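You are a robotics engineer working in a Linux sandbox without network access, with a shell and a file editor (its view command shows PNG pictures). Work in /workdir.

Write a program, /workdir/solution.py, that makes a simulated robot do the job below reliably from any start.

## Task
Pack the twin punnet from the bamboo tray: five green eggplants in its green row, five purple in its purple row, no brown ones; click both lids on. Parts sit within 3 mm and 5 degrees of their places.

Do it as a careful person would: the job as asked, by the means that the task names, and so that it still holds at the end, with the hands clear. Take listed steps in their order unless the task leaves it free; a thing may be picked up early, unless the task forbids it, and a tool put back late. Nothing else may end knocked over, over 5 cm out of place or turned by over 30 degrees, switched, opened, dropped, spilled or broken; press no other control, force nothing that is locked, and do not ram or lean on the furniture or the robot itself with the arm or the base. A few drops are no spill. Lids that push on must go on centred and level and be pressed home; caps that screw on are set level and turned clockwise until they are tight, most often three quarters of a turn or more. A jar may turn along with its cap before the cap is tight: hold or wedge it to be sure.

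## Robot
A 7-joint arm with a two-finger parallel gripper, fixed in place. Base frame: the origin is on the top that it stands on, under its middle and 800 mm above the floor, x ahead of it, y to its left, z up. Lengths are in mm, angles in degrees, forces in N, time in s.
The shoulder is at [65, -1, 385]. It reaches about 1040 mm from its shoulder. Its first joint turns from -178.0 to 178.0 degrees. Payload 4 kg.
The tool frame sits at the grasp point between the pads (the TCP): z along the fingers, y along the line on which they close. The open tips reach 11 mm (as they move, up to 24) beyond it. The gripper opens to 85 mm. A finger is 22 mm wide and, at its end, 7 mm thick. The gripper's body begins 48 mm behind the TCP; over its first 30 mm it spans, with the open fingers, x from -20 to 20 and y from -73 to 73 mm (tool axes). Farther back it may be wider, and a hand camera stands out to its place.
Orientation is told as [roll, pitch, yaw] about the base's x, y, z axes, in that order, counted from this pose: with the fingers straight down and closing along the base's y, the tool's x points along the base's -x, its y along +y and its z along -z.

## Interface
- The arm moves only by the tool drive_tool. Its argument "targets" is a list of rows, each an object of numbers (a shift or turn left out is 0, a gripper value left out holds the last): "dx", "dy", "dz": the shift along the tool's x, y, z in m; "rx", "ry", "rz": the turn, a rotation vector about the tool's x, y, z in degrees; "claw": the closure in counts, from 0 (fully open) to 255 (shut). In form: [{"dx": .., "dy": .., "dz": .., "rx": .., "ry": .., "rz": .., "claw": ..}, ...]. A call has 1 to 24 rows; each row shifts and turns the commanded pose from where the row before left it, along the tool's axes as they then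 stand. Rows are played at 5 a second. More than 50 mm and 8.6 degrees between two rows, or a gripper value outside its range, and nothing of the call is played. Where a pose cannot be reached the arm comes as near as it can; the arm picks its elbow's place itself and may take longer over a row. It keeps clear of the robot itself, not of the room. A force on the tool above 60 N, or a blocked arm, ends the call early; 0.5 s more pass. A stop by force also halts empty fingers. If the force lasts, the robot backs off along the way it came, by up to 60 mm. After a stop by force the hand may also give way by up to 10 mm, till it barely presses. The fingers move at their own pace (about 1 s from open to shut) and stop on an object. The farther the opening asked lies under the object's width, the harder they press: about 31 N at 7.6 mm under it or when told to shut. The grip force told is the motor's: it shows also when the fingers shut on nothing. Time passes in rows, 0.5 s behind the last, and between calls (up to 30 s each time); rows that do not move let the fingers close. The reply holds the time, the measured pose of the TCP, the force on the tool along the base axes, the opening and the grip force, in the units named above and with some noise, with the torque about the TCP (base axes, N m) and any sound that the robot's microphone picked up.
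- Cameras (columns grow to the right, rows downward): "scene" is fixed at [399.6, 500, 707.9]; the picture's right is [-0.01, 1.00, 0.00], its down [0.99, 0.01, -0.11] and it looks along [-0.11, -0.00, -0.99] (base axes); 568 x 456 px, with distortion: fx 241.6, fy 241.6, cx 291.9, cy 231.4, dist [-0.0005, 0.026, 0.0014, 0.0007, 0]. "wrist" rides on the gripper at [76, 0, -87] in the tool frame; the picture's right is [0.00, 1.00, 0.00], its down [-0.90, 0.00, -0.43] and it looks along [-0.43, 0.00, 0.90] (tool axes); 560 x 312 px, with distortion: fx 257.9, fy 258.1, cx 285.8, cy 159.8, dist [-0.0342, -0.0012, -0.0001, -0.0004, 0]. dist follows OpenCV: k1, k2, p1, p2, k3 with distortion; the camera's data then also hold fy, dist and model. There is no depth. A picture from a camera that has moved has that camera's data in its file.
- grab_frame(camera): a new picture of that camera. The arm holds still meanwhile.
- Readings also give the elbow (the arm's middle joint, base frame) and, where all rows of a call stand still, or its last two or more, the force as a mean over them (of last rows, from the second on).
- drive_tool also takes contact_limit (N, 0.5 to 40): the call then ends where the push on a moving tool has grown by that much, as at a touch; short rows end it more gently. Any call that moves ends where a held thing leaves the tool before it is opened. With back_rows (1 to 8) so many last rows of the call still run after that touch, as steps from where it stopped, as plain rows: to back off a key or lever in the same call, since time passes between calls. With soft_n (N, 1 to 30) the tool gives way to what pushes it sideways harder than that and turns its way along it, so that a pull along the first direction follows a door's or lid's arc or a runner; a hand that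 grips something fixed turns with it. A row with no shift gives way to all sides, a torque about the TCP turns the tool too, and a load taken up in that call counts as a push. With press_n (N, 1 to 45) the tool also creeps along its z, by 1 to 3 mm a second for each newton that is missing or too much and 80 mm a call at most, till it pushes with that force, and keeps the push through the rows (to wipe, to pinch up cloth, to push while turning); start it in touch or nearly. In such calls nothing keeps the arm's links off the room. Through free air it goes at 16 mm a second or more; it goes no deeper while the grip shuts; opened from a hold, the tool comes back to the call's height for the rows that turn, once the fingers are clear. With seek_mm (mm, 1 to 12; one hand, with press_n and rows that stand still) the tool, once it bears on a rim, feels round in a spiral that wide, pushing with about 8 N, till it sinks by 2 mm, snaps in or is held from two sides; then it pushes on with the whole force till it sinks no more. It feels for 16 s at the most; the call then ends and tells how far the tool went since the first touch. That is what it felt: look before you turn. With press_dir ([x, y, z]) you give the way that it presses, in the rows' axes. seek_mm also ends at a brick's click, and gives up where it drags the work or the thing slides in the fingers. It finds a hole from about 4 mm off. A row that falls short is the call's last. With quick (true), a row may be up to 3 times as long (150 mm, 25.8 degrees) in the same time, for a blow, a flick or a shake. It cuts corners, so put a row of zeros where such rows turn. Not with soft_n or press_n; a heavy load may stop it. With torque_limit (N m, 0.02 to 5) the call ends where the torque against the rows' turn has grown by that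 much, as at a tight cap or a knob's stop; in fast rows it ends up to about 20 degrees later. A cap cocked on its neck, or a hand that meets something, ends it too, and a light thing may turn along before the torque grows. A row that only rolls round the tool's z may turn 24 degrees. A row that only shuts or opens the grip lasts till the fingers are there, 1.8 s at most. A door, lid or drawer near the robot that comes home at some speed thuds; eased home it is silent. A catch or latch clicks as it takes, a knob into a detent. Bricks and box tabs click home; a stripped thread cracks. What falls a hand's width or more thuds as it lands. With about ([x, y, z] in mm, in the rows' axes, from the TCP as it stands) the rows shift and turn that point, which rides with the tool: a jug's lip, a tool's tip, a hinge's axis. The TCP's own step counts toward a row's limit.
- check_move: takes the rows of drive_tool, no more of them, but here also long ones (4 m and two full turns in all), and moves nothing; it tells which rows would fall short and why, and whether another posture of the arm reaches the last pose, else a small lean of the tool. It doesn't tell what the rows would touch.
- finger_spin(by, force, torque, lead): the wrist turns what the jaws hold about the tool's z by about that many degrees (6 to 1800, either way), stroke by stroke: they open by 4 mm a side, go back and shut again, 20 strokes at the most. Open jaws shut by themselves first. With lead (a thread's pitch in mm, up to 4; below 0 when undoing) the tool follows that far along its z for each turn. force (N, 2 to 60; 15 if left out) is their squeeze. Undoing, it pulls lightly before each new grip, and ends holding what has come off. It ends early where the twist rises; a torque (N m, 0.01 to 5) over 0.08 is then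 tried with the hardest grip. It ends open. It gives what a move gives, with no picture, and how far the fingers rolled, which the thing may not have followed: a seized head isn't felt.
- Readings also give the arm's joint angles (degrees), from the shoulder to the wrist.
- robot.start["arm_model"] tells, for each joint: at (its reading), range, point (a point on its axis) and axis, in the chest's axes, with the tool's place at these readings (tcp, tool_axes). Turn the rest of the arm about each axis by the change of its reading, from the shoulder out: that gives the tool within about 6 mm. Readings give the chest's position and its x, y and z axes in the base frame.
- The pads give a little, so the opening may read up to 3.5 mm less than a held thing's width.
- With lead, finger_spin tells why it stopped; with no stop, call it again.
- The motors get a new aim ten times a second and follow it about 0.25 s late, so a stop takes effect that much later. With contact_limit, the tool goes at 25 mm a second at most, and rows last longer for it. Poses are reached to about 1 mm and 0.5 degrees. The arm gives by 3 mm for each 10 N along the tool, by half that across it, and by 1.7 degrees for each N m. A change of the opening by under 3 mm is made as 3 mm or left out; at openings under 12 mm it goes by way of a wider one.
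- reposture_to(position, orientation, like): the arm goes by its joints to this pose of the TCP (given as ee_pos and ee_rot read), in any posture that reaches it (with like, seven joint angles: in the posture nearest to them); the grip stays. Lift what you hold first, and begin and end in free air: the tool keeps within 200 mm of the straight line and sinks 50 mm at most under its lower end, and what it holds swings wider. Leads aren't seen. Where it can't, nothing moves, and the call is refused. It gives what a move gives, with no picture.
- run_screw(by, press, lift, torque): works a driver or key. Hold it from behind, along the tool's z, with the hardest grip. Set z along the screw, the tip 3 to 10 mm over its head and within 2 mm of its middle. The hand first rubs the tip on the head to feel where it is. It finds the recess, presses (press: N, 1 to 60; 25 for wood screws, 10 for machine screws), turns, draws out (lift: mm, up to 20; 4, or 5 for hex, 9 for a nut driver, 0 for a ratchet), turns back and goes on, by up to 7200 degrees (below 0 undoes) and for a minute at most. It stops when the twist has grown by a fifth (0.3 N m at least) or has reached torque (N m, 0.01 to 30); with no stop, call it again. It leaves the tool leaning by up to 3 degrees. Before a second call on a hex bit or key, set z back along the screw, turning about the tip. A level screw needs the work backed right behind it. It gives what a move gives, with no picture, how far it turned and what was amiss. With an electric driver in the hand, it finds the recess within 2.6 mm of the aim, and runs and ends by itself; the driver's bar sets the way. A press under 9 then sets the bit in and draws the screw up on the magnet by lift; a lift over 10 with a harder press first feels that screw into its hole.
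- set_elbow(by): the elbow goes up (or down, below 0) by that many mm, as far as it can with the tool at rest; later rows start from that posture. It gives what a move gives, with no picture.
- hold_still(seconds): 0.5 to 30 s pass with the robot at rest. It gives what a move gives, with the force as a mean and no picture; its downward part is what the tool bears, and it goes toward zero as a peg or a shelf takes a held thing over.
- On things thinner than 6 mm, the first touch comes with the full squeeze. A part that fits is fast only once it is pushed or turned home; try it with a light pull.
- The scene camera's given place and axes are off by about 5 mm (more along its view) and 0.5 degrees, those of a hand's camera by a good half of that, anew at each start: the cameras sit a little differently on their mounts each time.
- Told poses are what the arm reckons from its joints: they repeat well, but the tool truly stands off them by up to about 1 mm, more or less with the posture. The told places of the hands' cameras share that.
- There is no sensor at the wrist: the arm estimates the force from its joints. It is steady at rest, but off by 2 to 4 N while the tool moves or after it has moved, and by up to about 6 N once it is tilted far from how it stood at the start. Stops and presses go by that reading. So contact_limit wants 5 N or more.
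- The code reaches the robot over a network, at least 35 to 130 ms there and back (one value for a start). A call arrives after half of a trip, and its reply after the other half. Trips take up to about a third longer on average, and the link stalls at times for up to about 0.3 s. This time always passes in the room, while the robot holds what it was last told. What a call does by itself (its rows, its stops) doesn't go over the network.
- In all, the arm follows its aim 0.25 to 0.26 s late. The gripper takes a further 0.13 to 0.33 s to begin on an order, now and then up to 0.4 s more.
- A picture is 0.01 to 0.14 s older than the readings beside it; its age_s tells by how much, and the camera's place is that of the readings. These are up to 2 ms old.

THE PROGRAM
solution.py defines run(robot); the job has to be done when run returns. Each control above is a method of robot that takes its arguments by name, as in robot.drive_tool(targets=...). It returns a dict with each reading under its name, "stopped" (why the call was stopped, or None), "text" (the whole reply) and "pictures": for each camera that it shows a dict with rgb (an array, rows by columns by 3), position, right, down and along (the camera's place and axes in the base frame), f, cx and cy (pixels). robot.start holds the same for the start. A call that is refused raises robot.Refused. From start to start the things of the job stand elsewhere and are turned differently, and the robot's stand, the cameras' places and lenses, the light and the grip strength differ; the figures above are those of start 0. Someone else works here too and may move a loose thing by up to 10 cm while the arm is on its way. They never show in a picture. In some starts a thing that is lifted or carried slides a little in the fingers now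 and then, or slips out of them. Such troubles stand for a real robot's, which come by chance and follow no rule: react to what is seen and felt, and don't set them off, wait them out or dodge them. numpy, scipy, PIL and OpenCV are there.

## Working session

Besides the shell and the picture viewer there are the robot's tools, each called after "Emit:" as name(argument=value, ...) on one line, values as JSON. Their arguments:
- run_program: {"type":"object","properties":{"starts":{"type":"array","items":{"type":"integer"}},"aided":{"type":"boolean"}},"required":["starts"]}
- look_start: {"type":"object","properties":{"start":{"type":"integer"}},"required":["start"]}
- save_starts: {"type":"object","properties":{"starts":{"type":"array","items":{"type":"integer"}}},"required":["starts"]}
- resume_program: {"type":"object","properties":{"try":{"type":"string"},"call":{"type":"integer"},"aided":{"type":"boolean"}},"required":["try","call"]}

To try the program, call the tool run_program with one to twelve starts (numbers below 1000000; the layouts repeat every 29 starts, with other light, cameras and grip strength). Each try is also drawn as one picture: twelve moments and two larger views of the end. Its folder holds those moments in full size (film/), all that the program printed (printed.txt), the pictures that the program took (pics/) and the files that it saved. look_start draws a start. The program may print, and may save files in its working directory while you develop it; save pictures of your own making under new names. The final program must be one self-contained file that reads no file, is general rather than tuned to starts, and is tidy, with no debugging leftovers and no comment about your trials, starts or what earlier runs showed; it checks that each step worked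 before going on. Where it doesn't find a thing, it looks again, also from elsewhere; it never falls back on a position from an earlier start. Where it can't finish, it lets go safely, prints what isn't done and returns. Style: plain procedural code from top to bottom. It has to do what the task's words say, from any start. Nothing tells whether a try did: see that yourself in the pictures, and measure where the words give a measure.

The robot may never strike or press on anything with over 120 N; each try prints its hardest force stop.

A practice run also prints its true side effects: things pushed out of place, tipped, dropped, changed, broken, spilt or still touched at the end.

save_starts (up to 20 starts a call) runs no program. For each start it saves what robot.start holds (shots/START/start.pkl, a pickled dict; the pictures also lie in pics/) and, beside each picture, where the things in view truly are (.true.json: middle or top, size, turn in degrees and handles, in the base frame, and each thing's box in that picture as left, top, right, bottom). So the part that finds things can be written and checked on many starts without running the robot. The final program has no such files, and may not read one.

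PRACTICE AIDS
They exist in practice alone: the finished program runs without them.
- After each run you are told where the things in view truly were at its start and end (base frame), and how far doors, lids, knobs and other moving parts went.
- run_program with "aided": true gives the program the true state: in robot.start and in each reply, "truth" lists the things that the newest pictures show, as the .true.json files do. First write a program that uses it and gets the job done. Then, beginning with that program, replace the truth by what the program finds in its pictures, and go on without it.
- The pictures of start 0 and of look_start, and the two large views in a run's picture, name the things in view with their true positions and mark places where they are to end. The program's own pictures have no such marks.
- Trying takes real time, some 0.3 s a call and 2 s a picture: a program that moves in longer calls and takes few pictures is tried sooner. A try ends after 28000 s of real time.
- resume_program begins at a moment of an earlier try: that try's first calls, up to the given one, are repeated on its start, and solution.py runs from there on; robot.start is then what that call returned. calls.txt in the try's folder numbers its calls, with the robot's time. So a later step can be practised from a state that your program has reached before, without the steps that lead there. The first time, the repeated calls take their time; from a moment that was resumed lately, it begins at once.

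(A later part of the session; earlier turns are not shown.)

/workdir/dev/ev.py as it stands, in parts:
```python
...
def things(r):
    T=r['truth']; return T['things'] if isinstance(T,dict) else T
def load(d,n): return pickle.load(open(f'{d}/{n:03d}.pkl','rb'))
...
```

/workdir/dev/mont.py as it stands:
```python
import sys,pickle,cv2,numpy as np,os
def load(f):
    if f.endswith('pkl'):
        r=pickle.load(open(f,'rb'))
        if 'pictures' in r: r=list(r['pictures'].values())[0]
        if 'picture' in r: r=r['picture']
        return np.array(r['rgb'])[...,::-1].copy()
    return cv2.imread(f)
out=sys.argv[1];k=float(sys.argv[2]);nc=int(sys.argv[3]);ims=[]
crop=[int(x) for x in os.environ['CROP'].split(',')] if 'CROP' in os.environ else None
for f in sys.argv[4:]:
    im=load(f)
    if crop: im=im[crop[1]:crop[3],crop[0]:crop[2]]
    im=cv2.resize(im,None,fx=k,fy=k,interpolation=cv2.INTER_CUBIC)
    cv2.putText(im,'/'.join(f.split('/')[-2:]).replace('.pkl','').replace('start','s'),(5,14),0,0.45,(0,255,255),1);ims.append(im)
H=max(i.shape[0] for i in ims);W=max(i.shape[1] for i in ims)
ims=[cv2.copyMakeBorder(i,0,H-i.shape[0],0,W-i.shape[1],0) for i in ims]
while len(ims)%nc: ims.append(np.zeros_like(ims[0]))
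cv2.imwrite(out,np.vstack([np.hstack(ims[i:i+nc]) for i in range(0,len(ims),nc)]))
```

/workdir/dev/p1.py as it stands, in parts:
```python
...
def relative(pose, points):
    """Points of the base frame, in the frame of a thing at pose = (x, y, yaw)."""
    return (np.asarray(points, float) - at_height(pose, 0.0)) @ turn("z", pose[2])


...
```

Emit:
run_program(starts=[119,120,122,124,125,126], aided=true)

```text
start 119: the program ran to its end; ended at 510 s after 448 calls; force stops 0; side effects: none; picture: runs/020_start119/film.png
truly, at the start (base frame, mm): trimmed eggplant middle [528.0, 597.0, 24.0], turned 19.0 degrees; trimmed eggplant middle [494.0, 554.0, 24.0], turned 159.0 degrees; trimmed eggplant middle [461.0, 508.0, 24.0], turned -15.0 degrees; trimmed eggplant middle [542.0, 519.0, 24.0], turned 54.0 degrees; trimmed eggplant middle [507.0, 473.0, 24.0], turned 46.0 degrees; trimmed eggplant middle [627.0, 528.0, 24.0], turned -96.0 degrees; trimmed eggplant middle [590.0, 483.0, 24.0], turned -42.0 degrees; trimmed eggplant middle [554.0, 433.0, 24.0], turned 131.0 degrees; trimmed eggplant middle [634.0, 448.0, 24.0], turned -156.0 degrees; trimmed eggplant middle [600.0, 402.0, 24.0], turned -130.0 degrees; punnet lid middle [380.0, 237.0, 21.0], turned -130.0 degrees; punnet lid middle [242.0, 231.0, 21.0], turned -137.0 degrees
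truly, at the end (base frame, mm): trimmed eggplant middle [381.0, 453.0, 31.0], turned 108.0 degrees; trimmed eggplant middle [393.0, 347.0, 31.0], turned 159.0 degrees; trimmed eggplant middle [497.0, 331.0, 31.0], turned -10.0 degrees; trimmed eggplant middle [363.0, 378.0, 31.0], turned 54.0 degrees; trimmed eggplant middle [466.0, 360.0, 31.0], turned 28.0 degrees; trimmed eggplant middle [331.0, 406.0, 31.0], turned -3.0 degrees; trimmed eggplant middle [436.0, 391.0, 31.0], turned -42.0 degrees; trimmed eggplant middle [452.0, 287.0, 31.0], turned 132.0 degrees; trimmed eggplant middle [406.0, 421.0, 31.0], turned -60.0 degrees; trimmed eggplant middle [421.0, 320.0, 28.0], turned 167.0 degrees; punnet lid middle [436.0, 390.0, 39.0], turned -135.0 degrees; punnet lid middle [393.0, 346.0, 39.0], turned -135.0 degrees; twin punnet middle [415.0, 368.0, 18.0], turned -135.0 degrees; bamboo tray middle [565.0, 499.0, 8.0], turned -127.0 degrees; spoiled eggplant middle [578.0, 565.0, 24.0], turned 152.0 degrees; spoiled eggplant middle [670.0, 493.0, 24.0], turned -179.0 degrees

start 120: the program ran to its end; ended at 465 s after 407 calls; force stops 0; side effects: none; picture: runs/020_start120/film.png
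truly, at the start (base frame, mm): trimmed eggplant middle [504.0, 547.0, 24.0], turned 10.0 degrees; trimmed eggplant middle [464.0, 510.0, 24.0], turned 150.0 degrees; trimmed eggplant middle [424.0, 469.0, 24.0], turned -25.0 degrees; trimmed eggplant middle [506.0, 468.0, 24.0], turned 44.0 degrees; trimmed eggplant middle [464.0, 428.0, 24.0], turned 36.0 degrees; trimmed eggplant middle [591.0, 462.0, 24.0], turned -105.0 degrees; trimmed eggplant middle [547.0, 424.0, 24.0], turned -52.0 degrees; trimmed eggplant middle [503.0, 381.0, 24.0], turned 122.0 degrees; trimmed eggplant middle [584.0, 382.0, 24.0], turned -165.0 degrees; trimmed eggplant middle [544.0, 343.0, 24.0], turned -139.0 degrees; punnet lid middle [273.0, 255.0, 21.0], turned -131.0 degrees; punnet lid middle [219.0, 152.0, 21.0], turned -133.0 degrees
truly, at the end (base frame, mm): trimmed eggplant middle [372.0, 383.0, 31.0], turned 10.0 degrees; trimmed eggplant middle [357.0, 311.0, 31.0], turned -165.0 degrees; trimmed eggplant middle [431.0, 323.0, 31.0], turned -25.0 degrees; trimmed eggplant middle [327.0, 339.0, 31.0], turned 44.0 degrees; trimmed eggplant middle [462.0, 293.0, 31.0], turned 36.0 degrees; trimmed eggplant middle [296.0, 369.0, 31.0], turned -106.0 degrees; trimmed eggplant middle [340.0, 411.0, 26.0], turned 85.0 degrees; trimmed eggplant middle [418.0, 249.0, 31.0], turned 122.0 degrees; trimmed eggplant middle [401.0, 354.0, 31.0], turned -165.0 degrees; trimmed eggplant middle [387.0, 280.0, 31.0], turned -139.0 degrees; punnet lid middle [273.0, 255.0, 21.0], turned -131.0 degrees; punnet lid middle [219.0, 152.0, 21.0], turned -133.0 degrees; scale bowl middle [658.0, -134.0, 212.0], turned -135.0 degrees; dial scale middle [657.0, -134.0, 83.0], turned -135.0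 degrees; red carrier bag middle [808.0, 133.0, 22.0]; twin punnet middle [379.0, 332.0, 18.0], turned -135.0 degrees
Stopped: no more eggplants of the right colour were found
Not done: the green row lacks 1 of its eggplants.
Not done: the green row's lid is not clicked on.
Not done: the purple row's lid is not clicked on.

start 122: the program ran to its end; ended at 519 s after 427 calls; force stops 0; side effects: none; picture: runs/020_start122/film.png
truly, at the start (base frame, mm): trimmed eggplant middle [503.0, 592.0, 24.0], turned 7.0 degrees; trimmed eggplant middle [461.0, 556.0, 24.0], turned 147.0 degrees; trimmed eggplant middle [418.0, 518.0, 24.0], turned -27.0 degrees; trimmed eggplant middle [500.0, 512.0, 24.0], turned 42.0 degrees; trimmed eggplant middle [456.0, 474.0, 24.0], turned 34.0 degrees; trimmed eggplant middle [585.0, 503.0, 24.0], turned -108.0 degrees; trimmed eggplant middle [540.0, 467.0, 24.0], turned -54.0 degrees; trimmed eggplant middle [494.0, 425.0, 24.0], turned 119.0 degrees; trimmed eggplant middle [575.0, 423.0, 24.0], turned -168.0 degrees; trimmed eggplant middle [533.0, 385.0, 24.0], turned -142.0 degrees; punnet lid middle [293.0, 235.0, 21.0], turned -134.0 degrees; punnet lid middle [245.0, 107.0, 21.0], turned -139.0 degrees; twin punnet middle [379.0, 332.0, 18.0], turned -135.0 degrees; bamboo tray middle [519.0, 488.0, 8.0], turned -139.0 degrees; spoiled eggplant middle [545.0, 549.0, 24.0], turned 140.0 degrees; spoiled eggplant middle [620.0, 459.0, 24.0], turned 169.0 degrees
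truly, at the end (base frame, mm): trimmed eggplant middle [340.0, 415.0, 31.0], turned 89.0 degrees; trimmed eggplant middle [327.0, 341.0, 31.0], turned 147.0 degrees; trimmed eggplant middle [431.0, 325.0, 31.0], turned -27.0 degrees; trimmed eggplant middle [356.0, 311.0, 31.0], turned 42.0 degrees; trimmed eggplant middle [461.0, 296.0, 31.0], turned 34.0 degrees; trimmed eggplant middle [297.0, 371.0, 31.0], turned -16.0 degrees; trimmed eggplant middle [370.0, 385.0, 31.0], turned -55.0 degrees; trimmed eggplant middle [387.0, 281.0, 31.0], turned 166.0 degrees; trimmed eggplant middle [400.0, 354.0, 31.0], turned -168.0 degrees; trimmed eggplant middle [417.0, 251.0, 31.0], turned -141.0 degrees; punnet lid middle [401.0, 355.0, 39.0], turned -135.0 degrees; punnet lid middle [357.0, 311.0, 39.0], turned -135.0 degrees; twin punnet middle [379.0, 333.0, 18.0], turned -135.0 degrees; bamboo tray middle [519.0, 488.0, 8.0], turned -139.0 degrees; spoiled eggplant middle [620.0, 459.0, 24.0], turned 169.0 degrees; spoiled eggplant middle [545.0, 549.0, 24.0], turned 140.0 degrees
truly, parts that move: scale needle turns from -60 (shut) to 410 (open) degrees: -0 at the start, -0 to -0 on the way, -0 at the end

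start 124: the program ran to its end; ended at 455 s after 402 calls; force stops 0; side effects: none; picture: runs/020_start124/film.png
truly, at the start (base frame, mm): trimmed eggplant middle [810.0, 99.0, 24.0], turned -40.0 degrees; trimmed eggplant middle [756.0, 106.0, 24.0], turned 100.0 degrees; trimmed eggplant middle [699.0, 110.0, 24.0], turned -74.0 degrees; trimmed eggplant middle [751.0, 47.0, 24.0], turned -5.0 degrees; trimmed eggplant middle [693.0, 53.0, 24.0], turned -14.0 degrees; trimmed eggplant middle [801.0, -22.0, 24.0], turned -155.0 degrees; trimmed eggplant middle [744.0, -13.0, 24.0], turned -101.0 degrees; trimmed eggplant middle [683.0, -8.0, 24.0], turned 72.0 degrees; trimmed eggplant middle [736.0, -69.0, 24.0], turned 145.0 degrees; trimmed eggplant middle [680.0, -63.0, 24.0], turned 171.0 degrees; punnet lid middle [434.0, 15.0, 21.0], turned 179.0 degrees; punnet lid middle [303.0, 42.0, 21.0], turned 154.0 degrees; scale bowl middle [420.0, -510.0, 212.0], turned -180.0 degrees; dial scale cradle middle [420.0, -510.0, 185.0], slid to -0.0 (shut -2.0, open 16.0); scale needle middle [420.0, -440.0, 94.0], turned to -0.0 degrees (shut -60.0, open 410.0); dial scale middle [420.0, -509.0, 83.0], turned -180.0 degrees
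truly, at the end (base frame, mm): trimmed eggplant middle [585.0, 102.0, 31.0], turned 43.0 degrees; trimmed eggplant middle [522.0, 60.0, 31.0], turned 100.0 degrees; trimmed eggplant middle [584.0, -24.0, 31.0], turned -75.0 degrees; trimmed eggplant middle [522.0, 18.0, 31.0], turned -5.0 degrees; trimmed eggplant middle [586.0, -68.0, 31.0], turned -13.0 degrees; trimmed eggplant middle [525.0, 101.0, 31.0], turned -72.0 degrees; trimmed eggplant middle [584.0, 61.0, 31.0], turned -102.0 degrees; trimmed eggplant middle [522.0, -25.0, 31.0], turned 72.0 degrees; trimmed eggplant middle [585.0, 18.0, 31.0], turned 146.0 degrees; trimmed eggplant middle [523.0, -67.0, 31.0], turned 171.0 degrees; punnet lid middle [585.0, 17.0, 39.0], turned -180.0 degrees; punnet lid middle [523.0, 17.0, 39.0], turned -180.0 degrees; twin punnet middle [554.0, 17.0, 18.0], turned -180.0 degrees; bamboo tray middle [745.0, 16.0, 8.0], turned 174.0 degrees; spoiled eggplant middle [808.0, 39.0, 24.0], turned 93.0 degrees; spoiled eggplant middle [793.0, -77.0, 24.0], turned 122.0 degrees
truly, parts that move: dial scale cradle slides from -2 (shut) to 16 (open) mm: -0 at the start, -0 to -0 on the way, -0 at the end; scale needle turns from -60 (shut) to 410 (open) degrees: -0 at the start, -0 to -0 on the way, -0 at the end; top left drawer unit drawer slides from 0 (shut) to 393 (open) mm: 0 at the start, 0 to 0 on the way, 0 at the end; top right drawer unit drawer slides from 0 (shut) to 393 (open) mm: 0 at the start, 0 to 0 on the way, 0 at the end

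start 125: the program ran to its end; ended at 473 s after 391 calls; force stops 0; side effects: none; picture: runs/020_start125/film.png
truly, at the start (base frame, mm): trimmed eggplant middle [546.0, 595.0, 24.0], turned 12.0 degrees; trimmed eggplant middle [506.0, 556.0, 24.0], turned 152.0 degrees; trimmed eggplant middle [467.0, 515.0, 24.0], turned -23.0 degrees; trimmed eggplant middle [549.0, 516.0, 24.0], turned 46.0 degrees; trimmed eggplant middle [509.0, 475.0, 24.0], turned 38.0 degrees; trimmed eggplant middle [635.0, 513.0, 24.0], turned -103.0 degrees; trimmed eggplant middle [592.0, 474.0, 24.0], turned -50.0 degrees; trimmed eggplant middle [550.0, 429.0, 24.0], turned 124.0 degrees; trimmed eggplant middle [631.0, 433.0, 24.0], turned -163.0 degrees; trimmed eggplant middle [591.0, 392.0, 24.0], turned -137.0 degrees; punnet lid middle [343.0, 259.0, 21.0], turned -132.0 degrees; punnet lid middle [327.0, 134.0, 21.0], turned -145.0 degrees; twin punnet middle [414.0, 368.0, 18.0], turned -135.0 degrees
truly, at the end (base frame, mm): 
truly, parts that move: scale needle turns from -60 (shut) to 410 (open) degrees: -0 at the start, -0 to -0 on the way, -0 at the end; zero screw turns from -150 (shut) to 150 (open) degrees: 0 at the start, 0 to 0 on the way, 0 at the end
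Stopped: no lid was found
Not done: the purple row's lid is not clicked on.

start 126: the program ran to its end; ended at 552 s after 458 calls; force stops 0; side effects: none; picture: runs/020_start126/film.png
truly, at the start (base frame, mm): trimmed eggplant middle [506.0, 623.0, 24.0], turned 15.0 degrees; trimmed eggplant middle [469.0, 583.0, 24.0], turned 154.0 degrees; trimmed eggplant middle [432.0, 539.0, 24.0], turned -20.0 degrees; trimmed eggplant middle [514.0, 544.0, 24.0], turned 49.0 degrees; trimmed eggplant middle [475.0, 501.0, 24.0], turned 41.0 degrees; trimmed eggplant middle [599.0, 546.0, 24.0], turned -100.0 degrees; trimmed eggplant middle [559.0, 504.0, 24.0], turned -47.0 degrees; trimmed eggplant middle [519.0, 457.0, 24.0], turned 127.0 degrees; trimmed eggplant middle [600.0, 465.0, 24.0], turned -160.0 degrees; trimmed eggplant middle [562.0, 423.0, 24.0], turned -134.0 degrees; punnet lid middle [297.0, 295.0, 21.0], turned -137.0 degrees; punnet lid middle [202.0, 228.0, 21.0], turned -128.0 degrees; scale bowl middle [658.0, -64.0, 212.0], turned -135.0 degrees; dial scale cradle middle [658.0, -64.0, 185.0], slid to -0.0 (shut -2.0, open 16.0); scale needle middle [608.0, -14.0, 94.0], turned to -0.0 degrees (shut -60.0, open 410.0); zero screw middle [600.0, -121.0, 110.0], turned to 0.0 degrees (shut -150.0, open 150.0)
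truly, at the end (base frame, mm): trimmed eggplant middle [340.0, 485.0, 31.0], turned 95.0 degrees; trimmed eggplant middle [356.0, 381.0, 31.0], turned 154.0 degrees; trimmed eggplant middle [460.0, 366.0, 31.0], turned -20.0 degrees; trimmed eggplant middle [326.0, 412.0, 31.0], turned 49.0 degrees; trimmed eggplant middle [431.0, 396.0, 31.0], turned 41.0 degrees; trimmed eggplant middle [295.0, 440.0, 31.0], turned -10.0 degrees; trimmed eggplant middle [401.0, 426.0, 31.0], turned -36.0 degrees; trimmed eggplant middle [416.0, 321.0, 31.0], turned 126.0 degrees; trimmed eggplant middle [370.0, 456.0, 31.0], turned -161.0 degrees; trimmed eggplant middle [386.0, 351.0, 31.0], turned -134.0 degrees; punnet lid middle [401.0, 426.0, 40.0], turned -135.0 degrees; punnet lid middle [357.0, 382.0, 39.0], turned -135.0 degrees; twin punnet middle [379.0, 404.0, 18.0], turned -135.0 degrees; bamboo tray middle [536.0, 522.0, 8.0], turned -132.0 degrees; spoiled eggplant middle [554.0, 587.0, 24.0], turned 148.0 degrees; spoiled eggplant middle [639.0, 507.0, 24.0], turned 177.0 degrees
truly, parts that move: dial scale cradle slides from -2 (shut) to 16 (open) mm: -0 at the start, -0 to -0 on the way, -0 at the end; scale needle turns from -60 (shut) to 410 (open) degrees: -0 at the start, -0 to -0 on the way, -0 at the end; zero screw turns from -150 (shut) to 150 (open) degrees: 0 at the start, 0 to 0 on the way, 0 at the end
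```

```bash
cd /workdir && python3 dev/sum.py 020 | cut -c1-150; echo = 120; sed -n '/injected egg/,$p' runs/020_start120/log.txt | grep -E "^(egg|row|!!)" | tail -9 | cut -c1-100; for s in 125 126; do echo = $s;  sed -n '/injected lid/,$p' runs/020_start$s/log.txt | grep -v -E "  move" | sed -E 's/call [0-9]+ //; s/\.0//g; s/\(.ant[^)]*\),? ?//' | cut -c1-120 | head -30; done
```

```text
119 eggs 11 grips 20 !! 10 lids U U U held 4 ['snap', 'snap'] left 0  L1/39/0 L0/39/0 E10 5.1 t97 
120 eggs 12 grips 20 !! 7 lids  held 0 [] left 0  L101/21/0 L210/21/0 E10 3.1 t140 Stopped: no more eggplants of the right colour were found|Not done:
122 eggs 11 grips 17 !! 9 lids U (-90,20,0) U U held 4 ['snap', 'snap'] left 0  L0/39/0 L0/39/0 E10 1.3 t3 
124 eggs 11 grips 14 !! 6 lids U U (-90,0,25) U held 4 ['snap', 'snap'] left 0  L0/39/0 L0/39/0 E10 2.2 t12 
125 eggs 11 grips 17 !! 9 lids U U held 2 ['snap'] left 0  Stopped: no lid was found|Not done: the purple row's lid is not clicked on.
126 eggs 11 grips 18 !! 11 lids U U U U U U held 3 ['snap', 'pop', 'snap'] left 1  L0/40/0 L0/39/0 E10 2.9 t3 
= 120
egg 0.89 [-0.9 -0.5] 2.71 0.94
row -1 []
egg 0.88 [-0.1 -1.6] 5.08 0.94
egg 0.90 [-1.  -0.5] 4.03 0.92
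egg 0.99 [-0.1 -0.6] 2.07 0.83
egg 0.97 [ 0.1 -0.9] 4.23 0.83
egg 0.89 [ 2.9 -5.2] 52.55 0.84
egg 1.00 [-4.  -2.3] 18.05 0.78
row 1 [4]
= 125
!! injected lid 2 5
  pic 98 []
!! lid lost
  pic 99 []
lid on row None
  pic 100 
stickers []
  pic 101 
stickers []
  pic 102 
stickers []
  pic 103 
stickers []
  pic 104 
stickers []
  pic 105 
= 126
!! injected lid 6 8
  ## heard: pop
  pic 104 [('lid', [364, 384, 46], -135, 9)]
!! lid lost
  pic 105 [('lid', [364, 384, 46], -135, 9)]
lid on row [11.1 -5.5  4.2] [0.  0.  2.2]
  pic 106 
stickers [[-13, -1, 50]]
== lid -1 [369.8 393.5  49.8] (-90, 0, 0)
  pic 107 [('lid', [364, 384, 46], -135, 9)]
lid rough [-2.9 -7.4 16.7] [1.9 8.8 1.1]
  pic 108 []
lid seen [-3.1 -7.3 17.1] [2.3 9.  1.1]
  sink 76.77 [368.5 387.2  83.6] 55.50 [ 1.4 -3.2  3.8] 1 stopped in row 9: the force on the tool changed by as much a
  sink 84.10 [367.6 386.7  84.1] 55.50 [ 0.9 -3.2  3.5] 1 
lid gripped [368.9 388.4  86.4] [48.4, 48.4, 48.4] 3.10
  pic 109 [('lid', [363, 384, 46], -135, 9)]
  pic 110 [('lid', [363, 384, 46], -135, 9)]
!! lid lost
  pic 111 [('lid', [363, 384, 46], -135, 9)]
lid on row [10.4 -4.8  4.2] [0.  0.  1.9]
  pic 112 
stickers [[-14, -0, 51]]
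== lid -1 [368.3 393.2  51.4] (-90, 0, 0)
  pic 113 [('lid', [363, 384, 46], -135, 9)]
lid rough [-2.3 -7.1 14.9] [1.6 8.9 1.3]
  pic 114 []
lid seen [-2.4 -7.3 14.8] [1.5 8.9 1.2]
  sink 761 [368.2 387.1  83.4] 55.50 [ 1.5 -4.1  2.1] 1 stopped in row 9: the force on the tool changed by as much a
  pic 115 
```

```bash
cd /workdir && python3 dev/mont.py dev/a.png 1 2 runs/020_start125/{099,100}.pkl runs/020_start126/{106,107}.pkl; python3 - <<'E'
import sys;sys.path.insert(0,'/workdir/dev')
from ev import *
r=load('/workdir/runs/020_start125',100)
print([(relative(r['punnet'],t['centre']),t['yaw'],t['tilt']) for t in things(r) if 'lid' in t['name']])
E
sed -n '/injected lid/,$p' runs/020_start126/log.txt | grep -E "^(==|lid|!!|  sink|  ##)" | tail -n +15 | cut -c1-110 | head -40
```

```text
[]
lid seen [-2.4 -7.3 14.8] [1.5 8.9 1.2]
  sink 76.01 [368.2 387.1  83.4] 55.50 [ 1.5 -4.1  2.1] 1 stopped in row 9: the force on the tool changed by a
== lid -1 [358.2 380.2  62.4] (-90, 0, 0)
lid rough [ 0.8 -0.4  0.8] [2.3 0.3 0.2]
lid seen [ 0.9 -0.8  0.1] [1.6 0.2 0.3]
  sink 72.50 [359.3 379.1  73.8] 55.20 [ 0.5 -1.9  5. ] 1 
lid gripped [359.7 379.8  73.8] [52.8, 52.8, 52.8] 19.70
lid held 16 [ 0.2 -0.2 16.7] [ 0.1  0.2 -0.1] 52.80 19.50
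  sink 75.00 [356.4 381.5  75.1] 52.80 [ 1.  -2.   1.9] 1 
  sink 75.10 [356.4 381.4  75.1] 52.80 [ 0.8 -2.2  2. ] 1 
lid on row [0.3 0.2 1.3] [0.  0.  0.1]
  ## heard: snap
  sink 67.70 [356.8 381.8  83.3] 20.00 [ 1.4 -2.2  2.9] 2 stopped in row 11: the force on the tool changed by 
lid on row [ 0.6 -0.1 -0.2] [0. 0. 0.]
```

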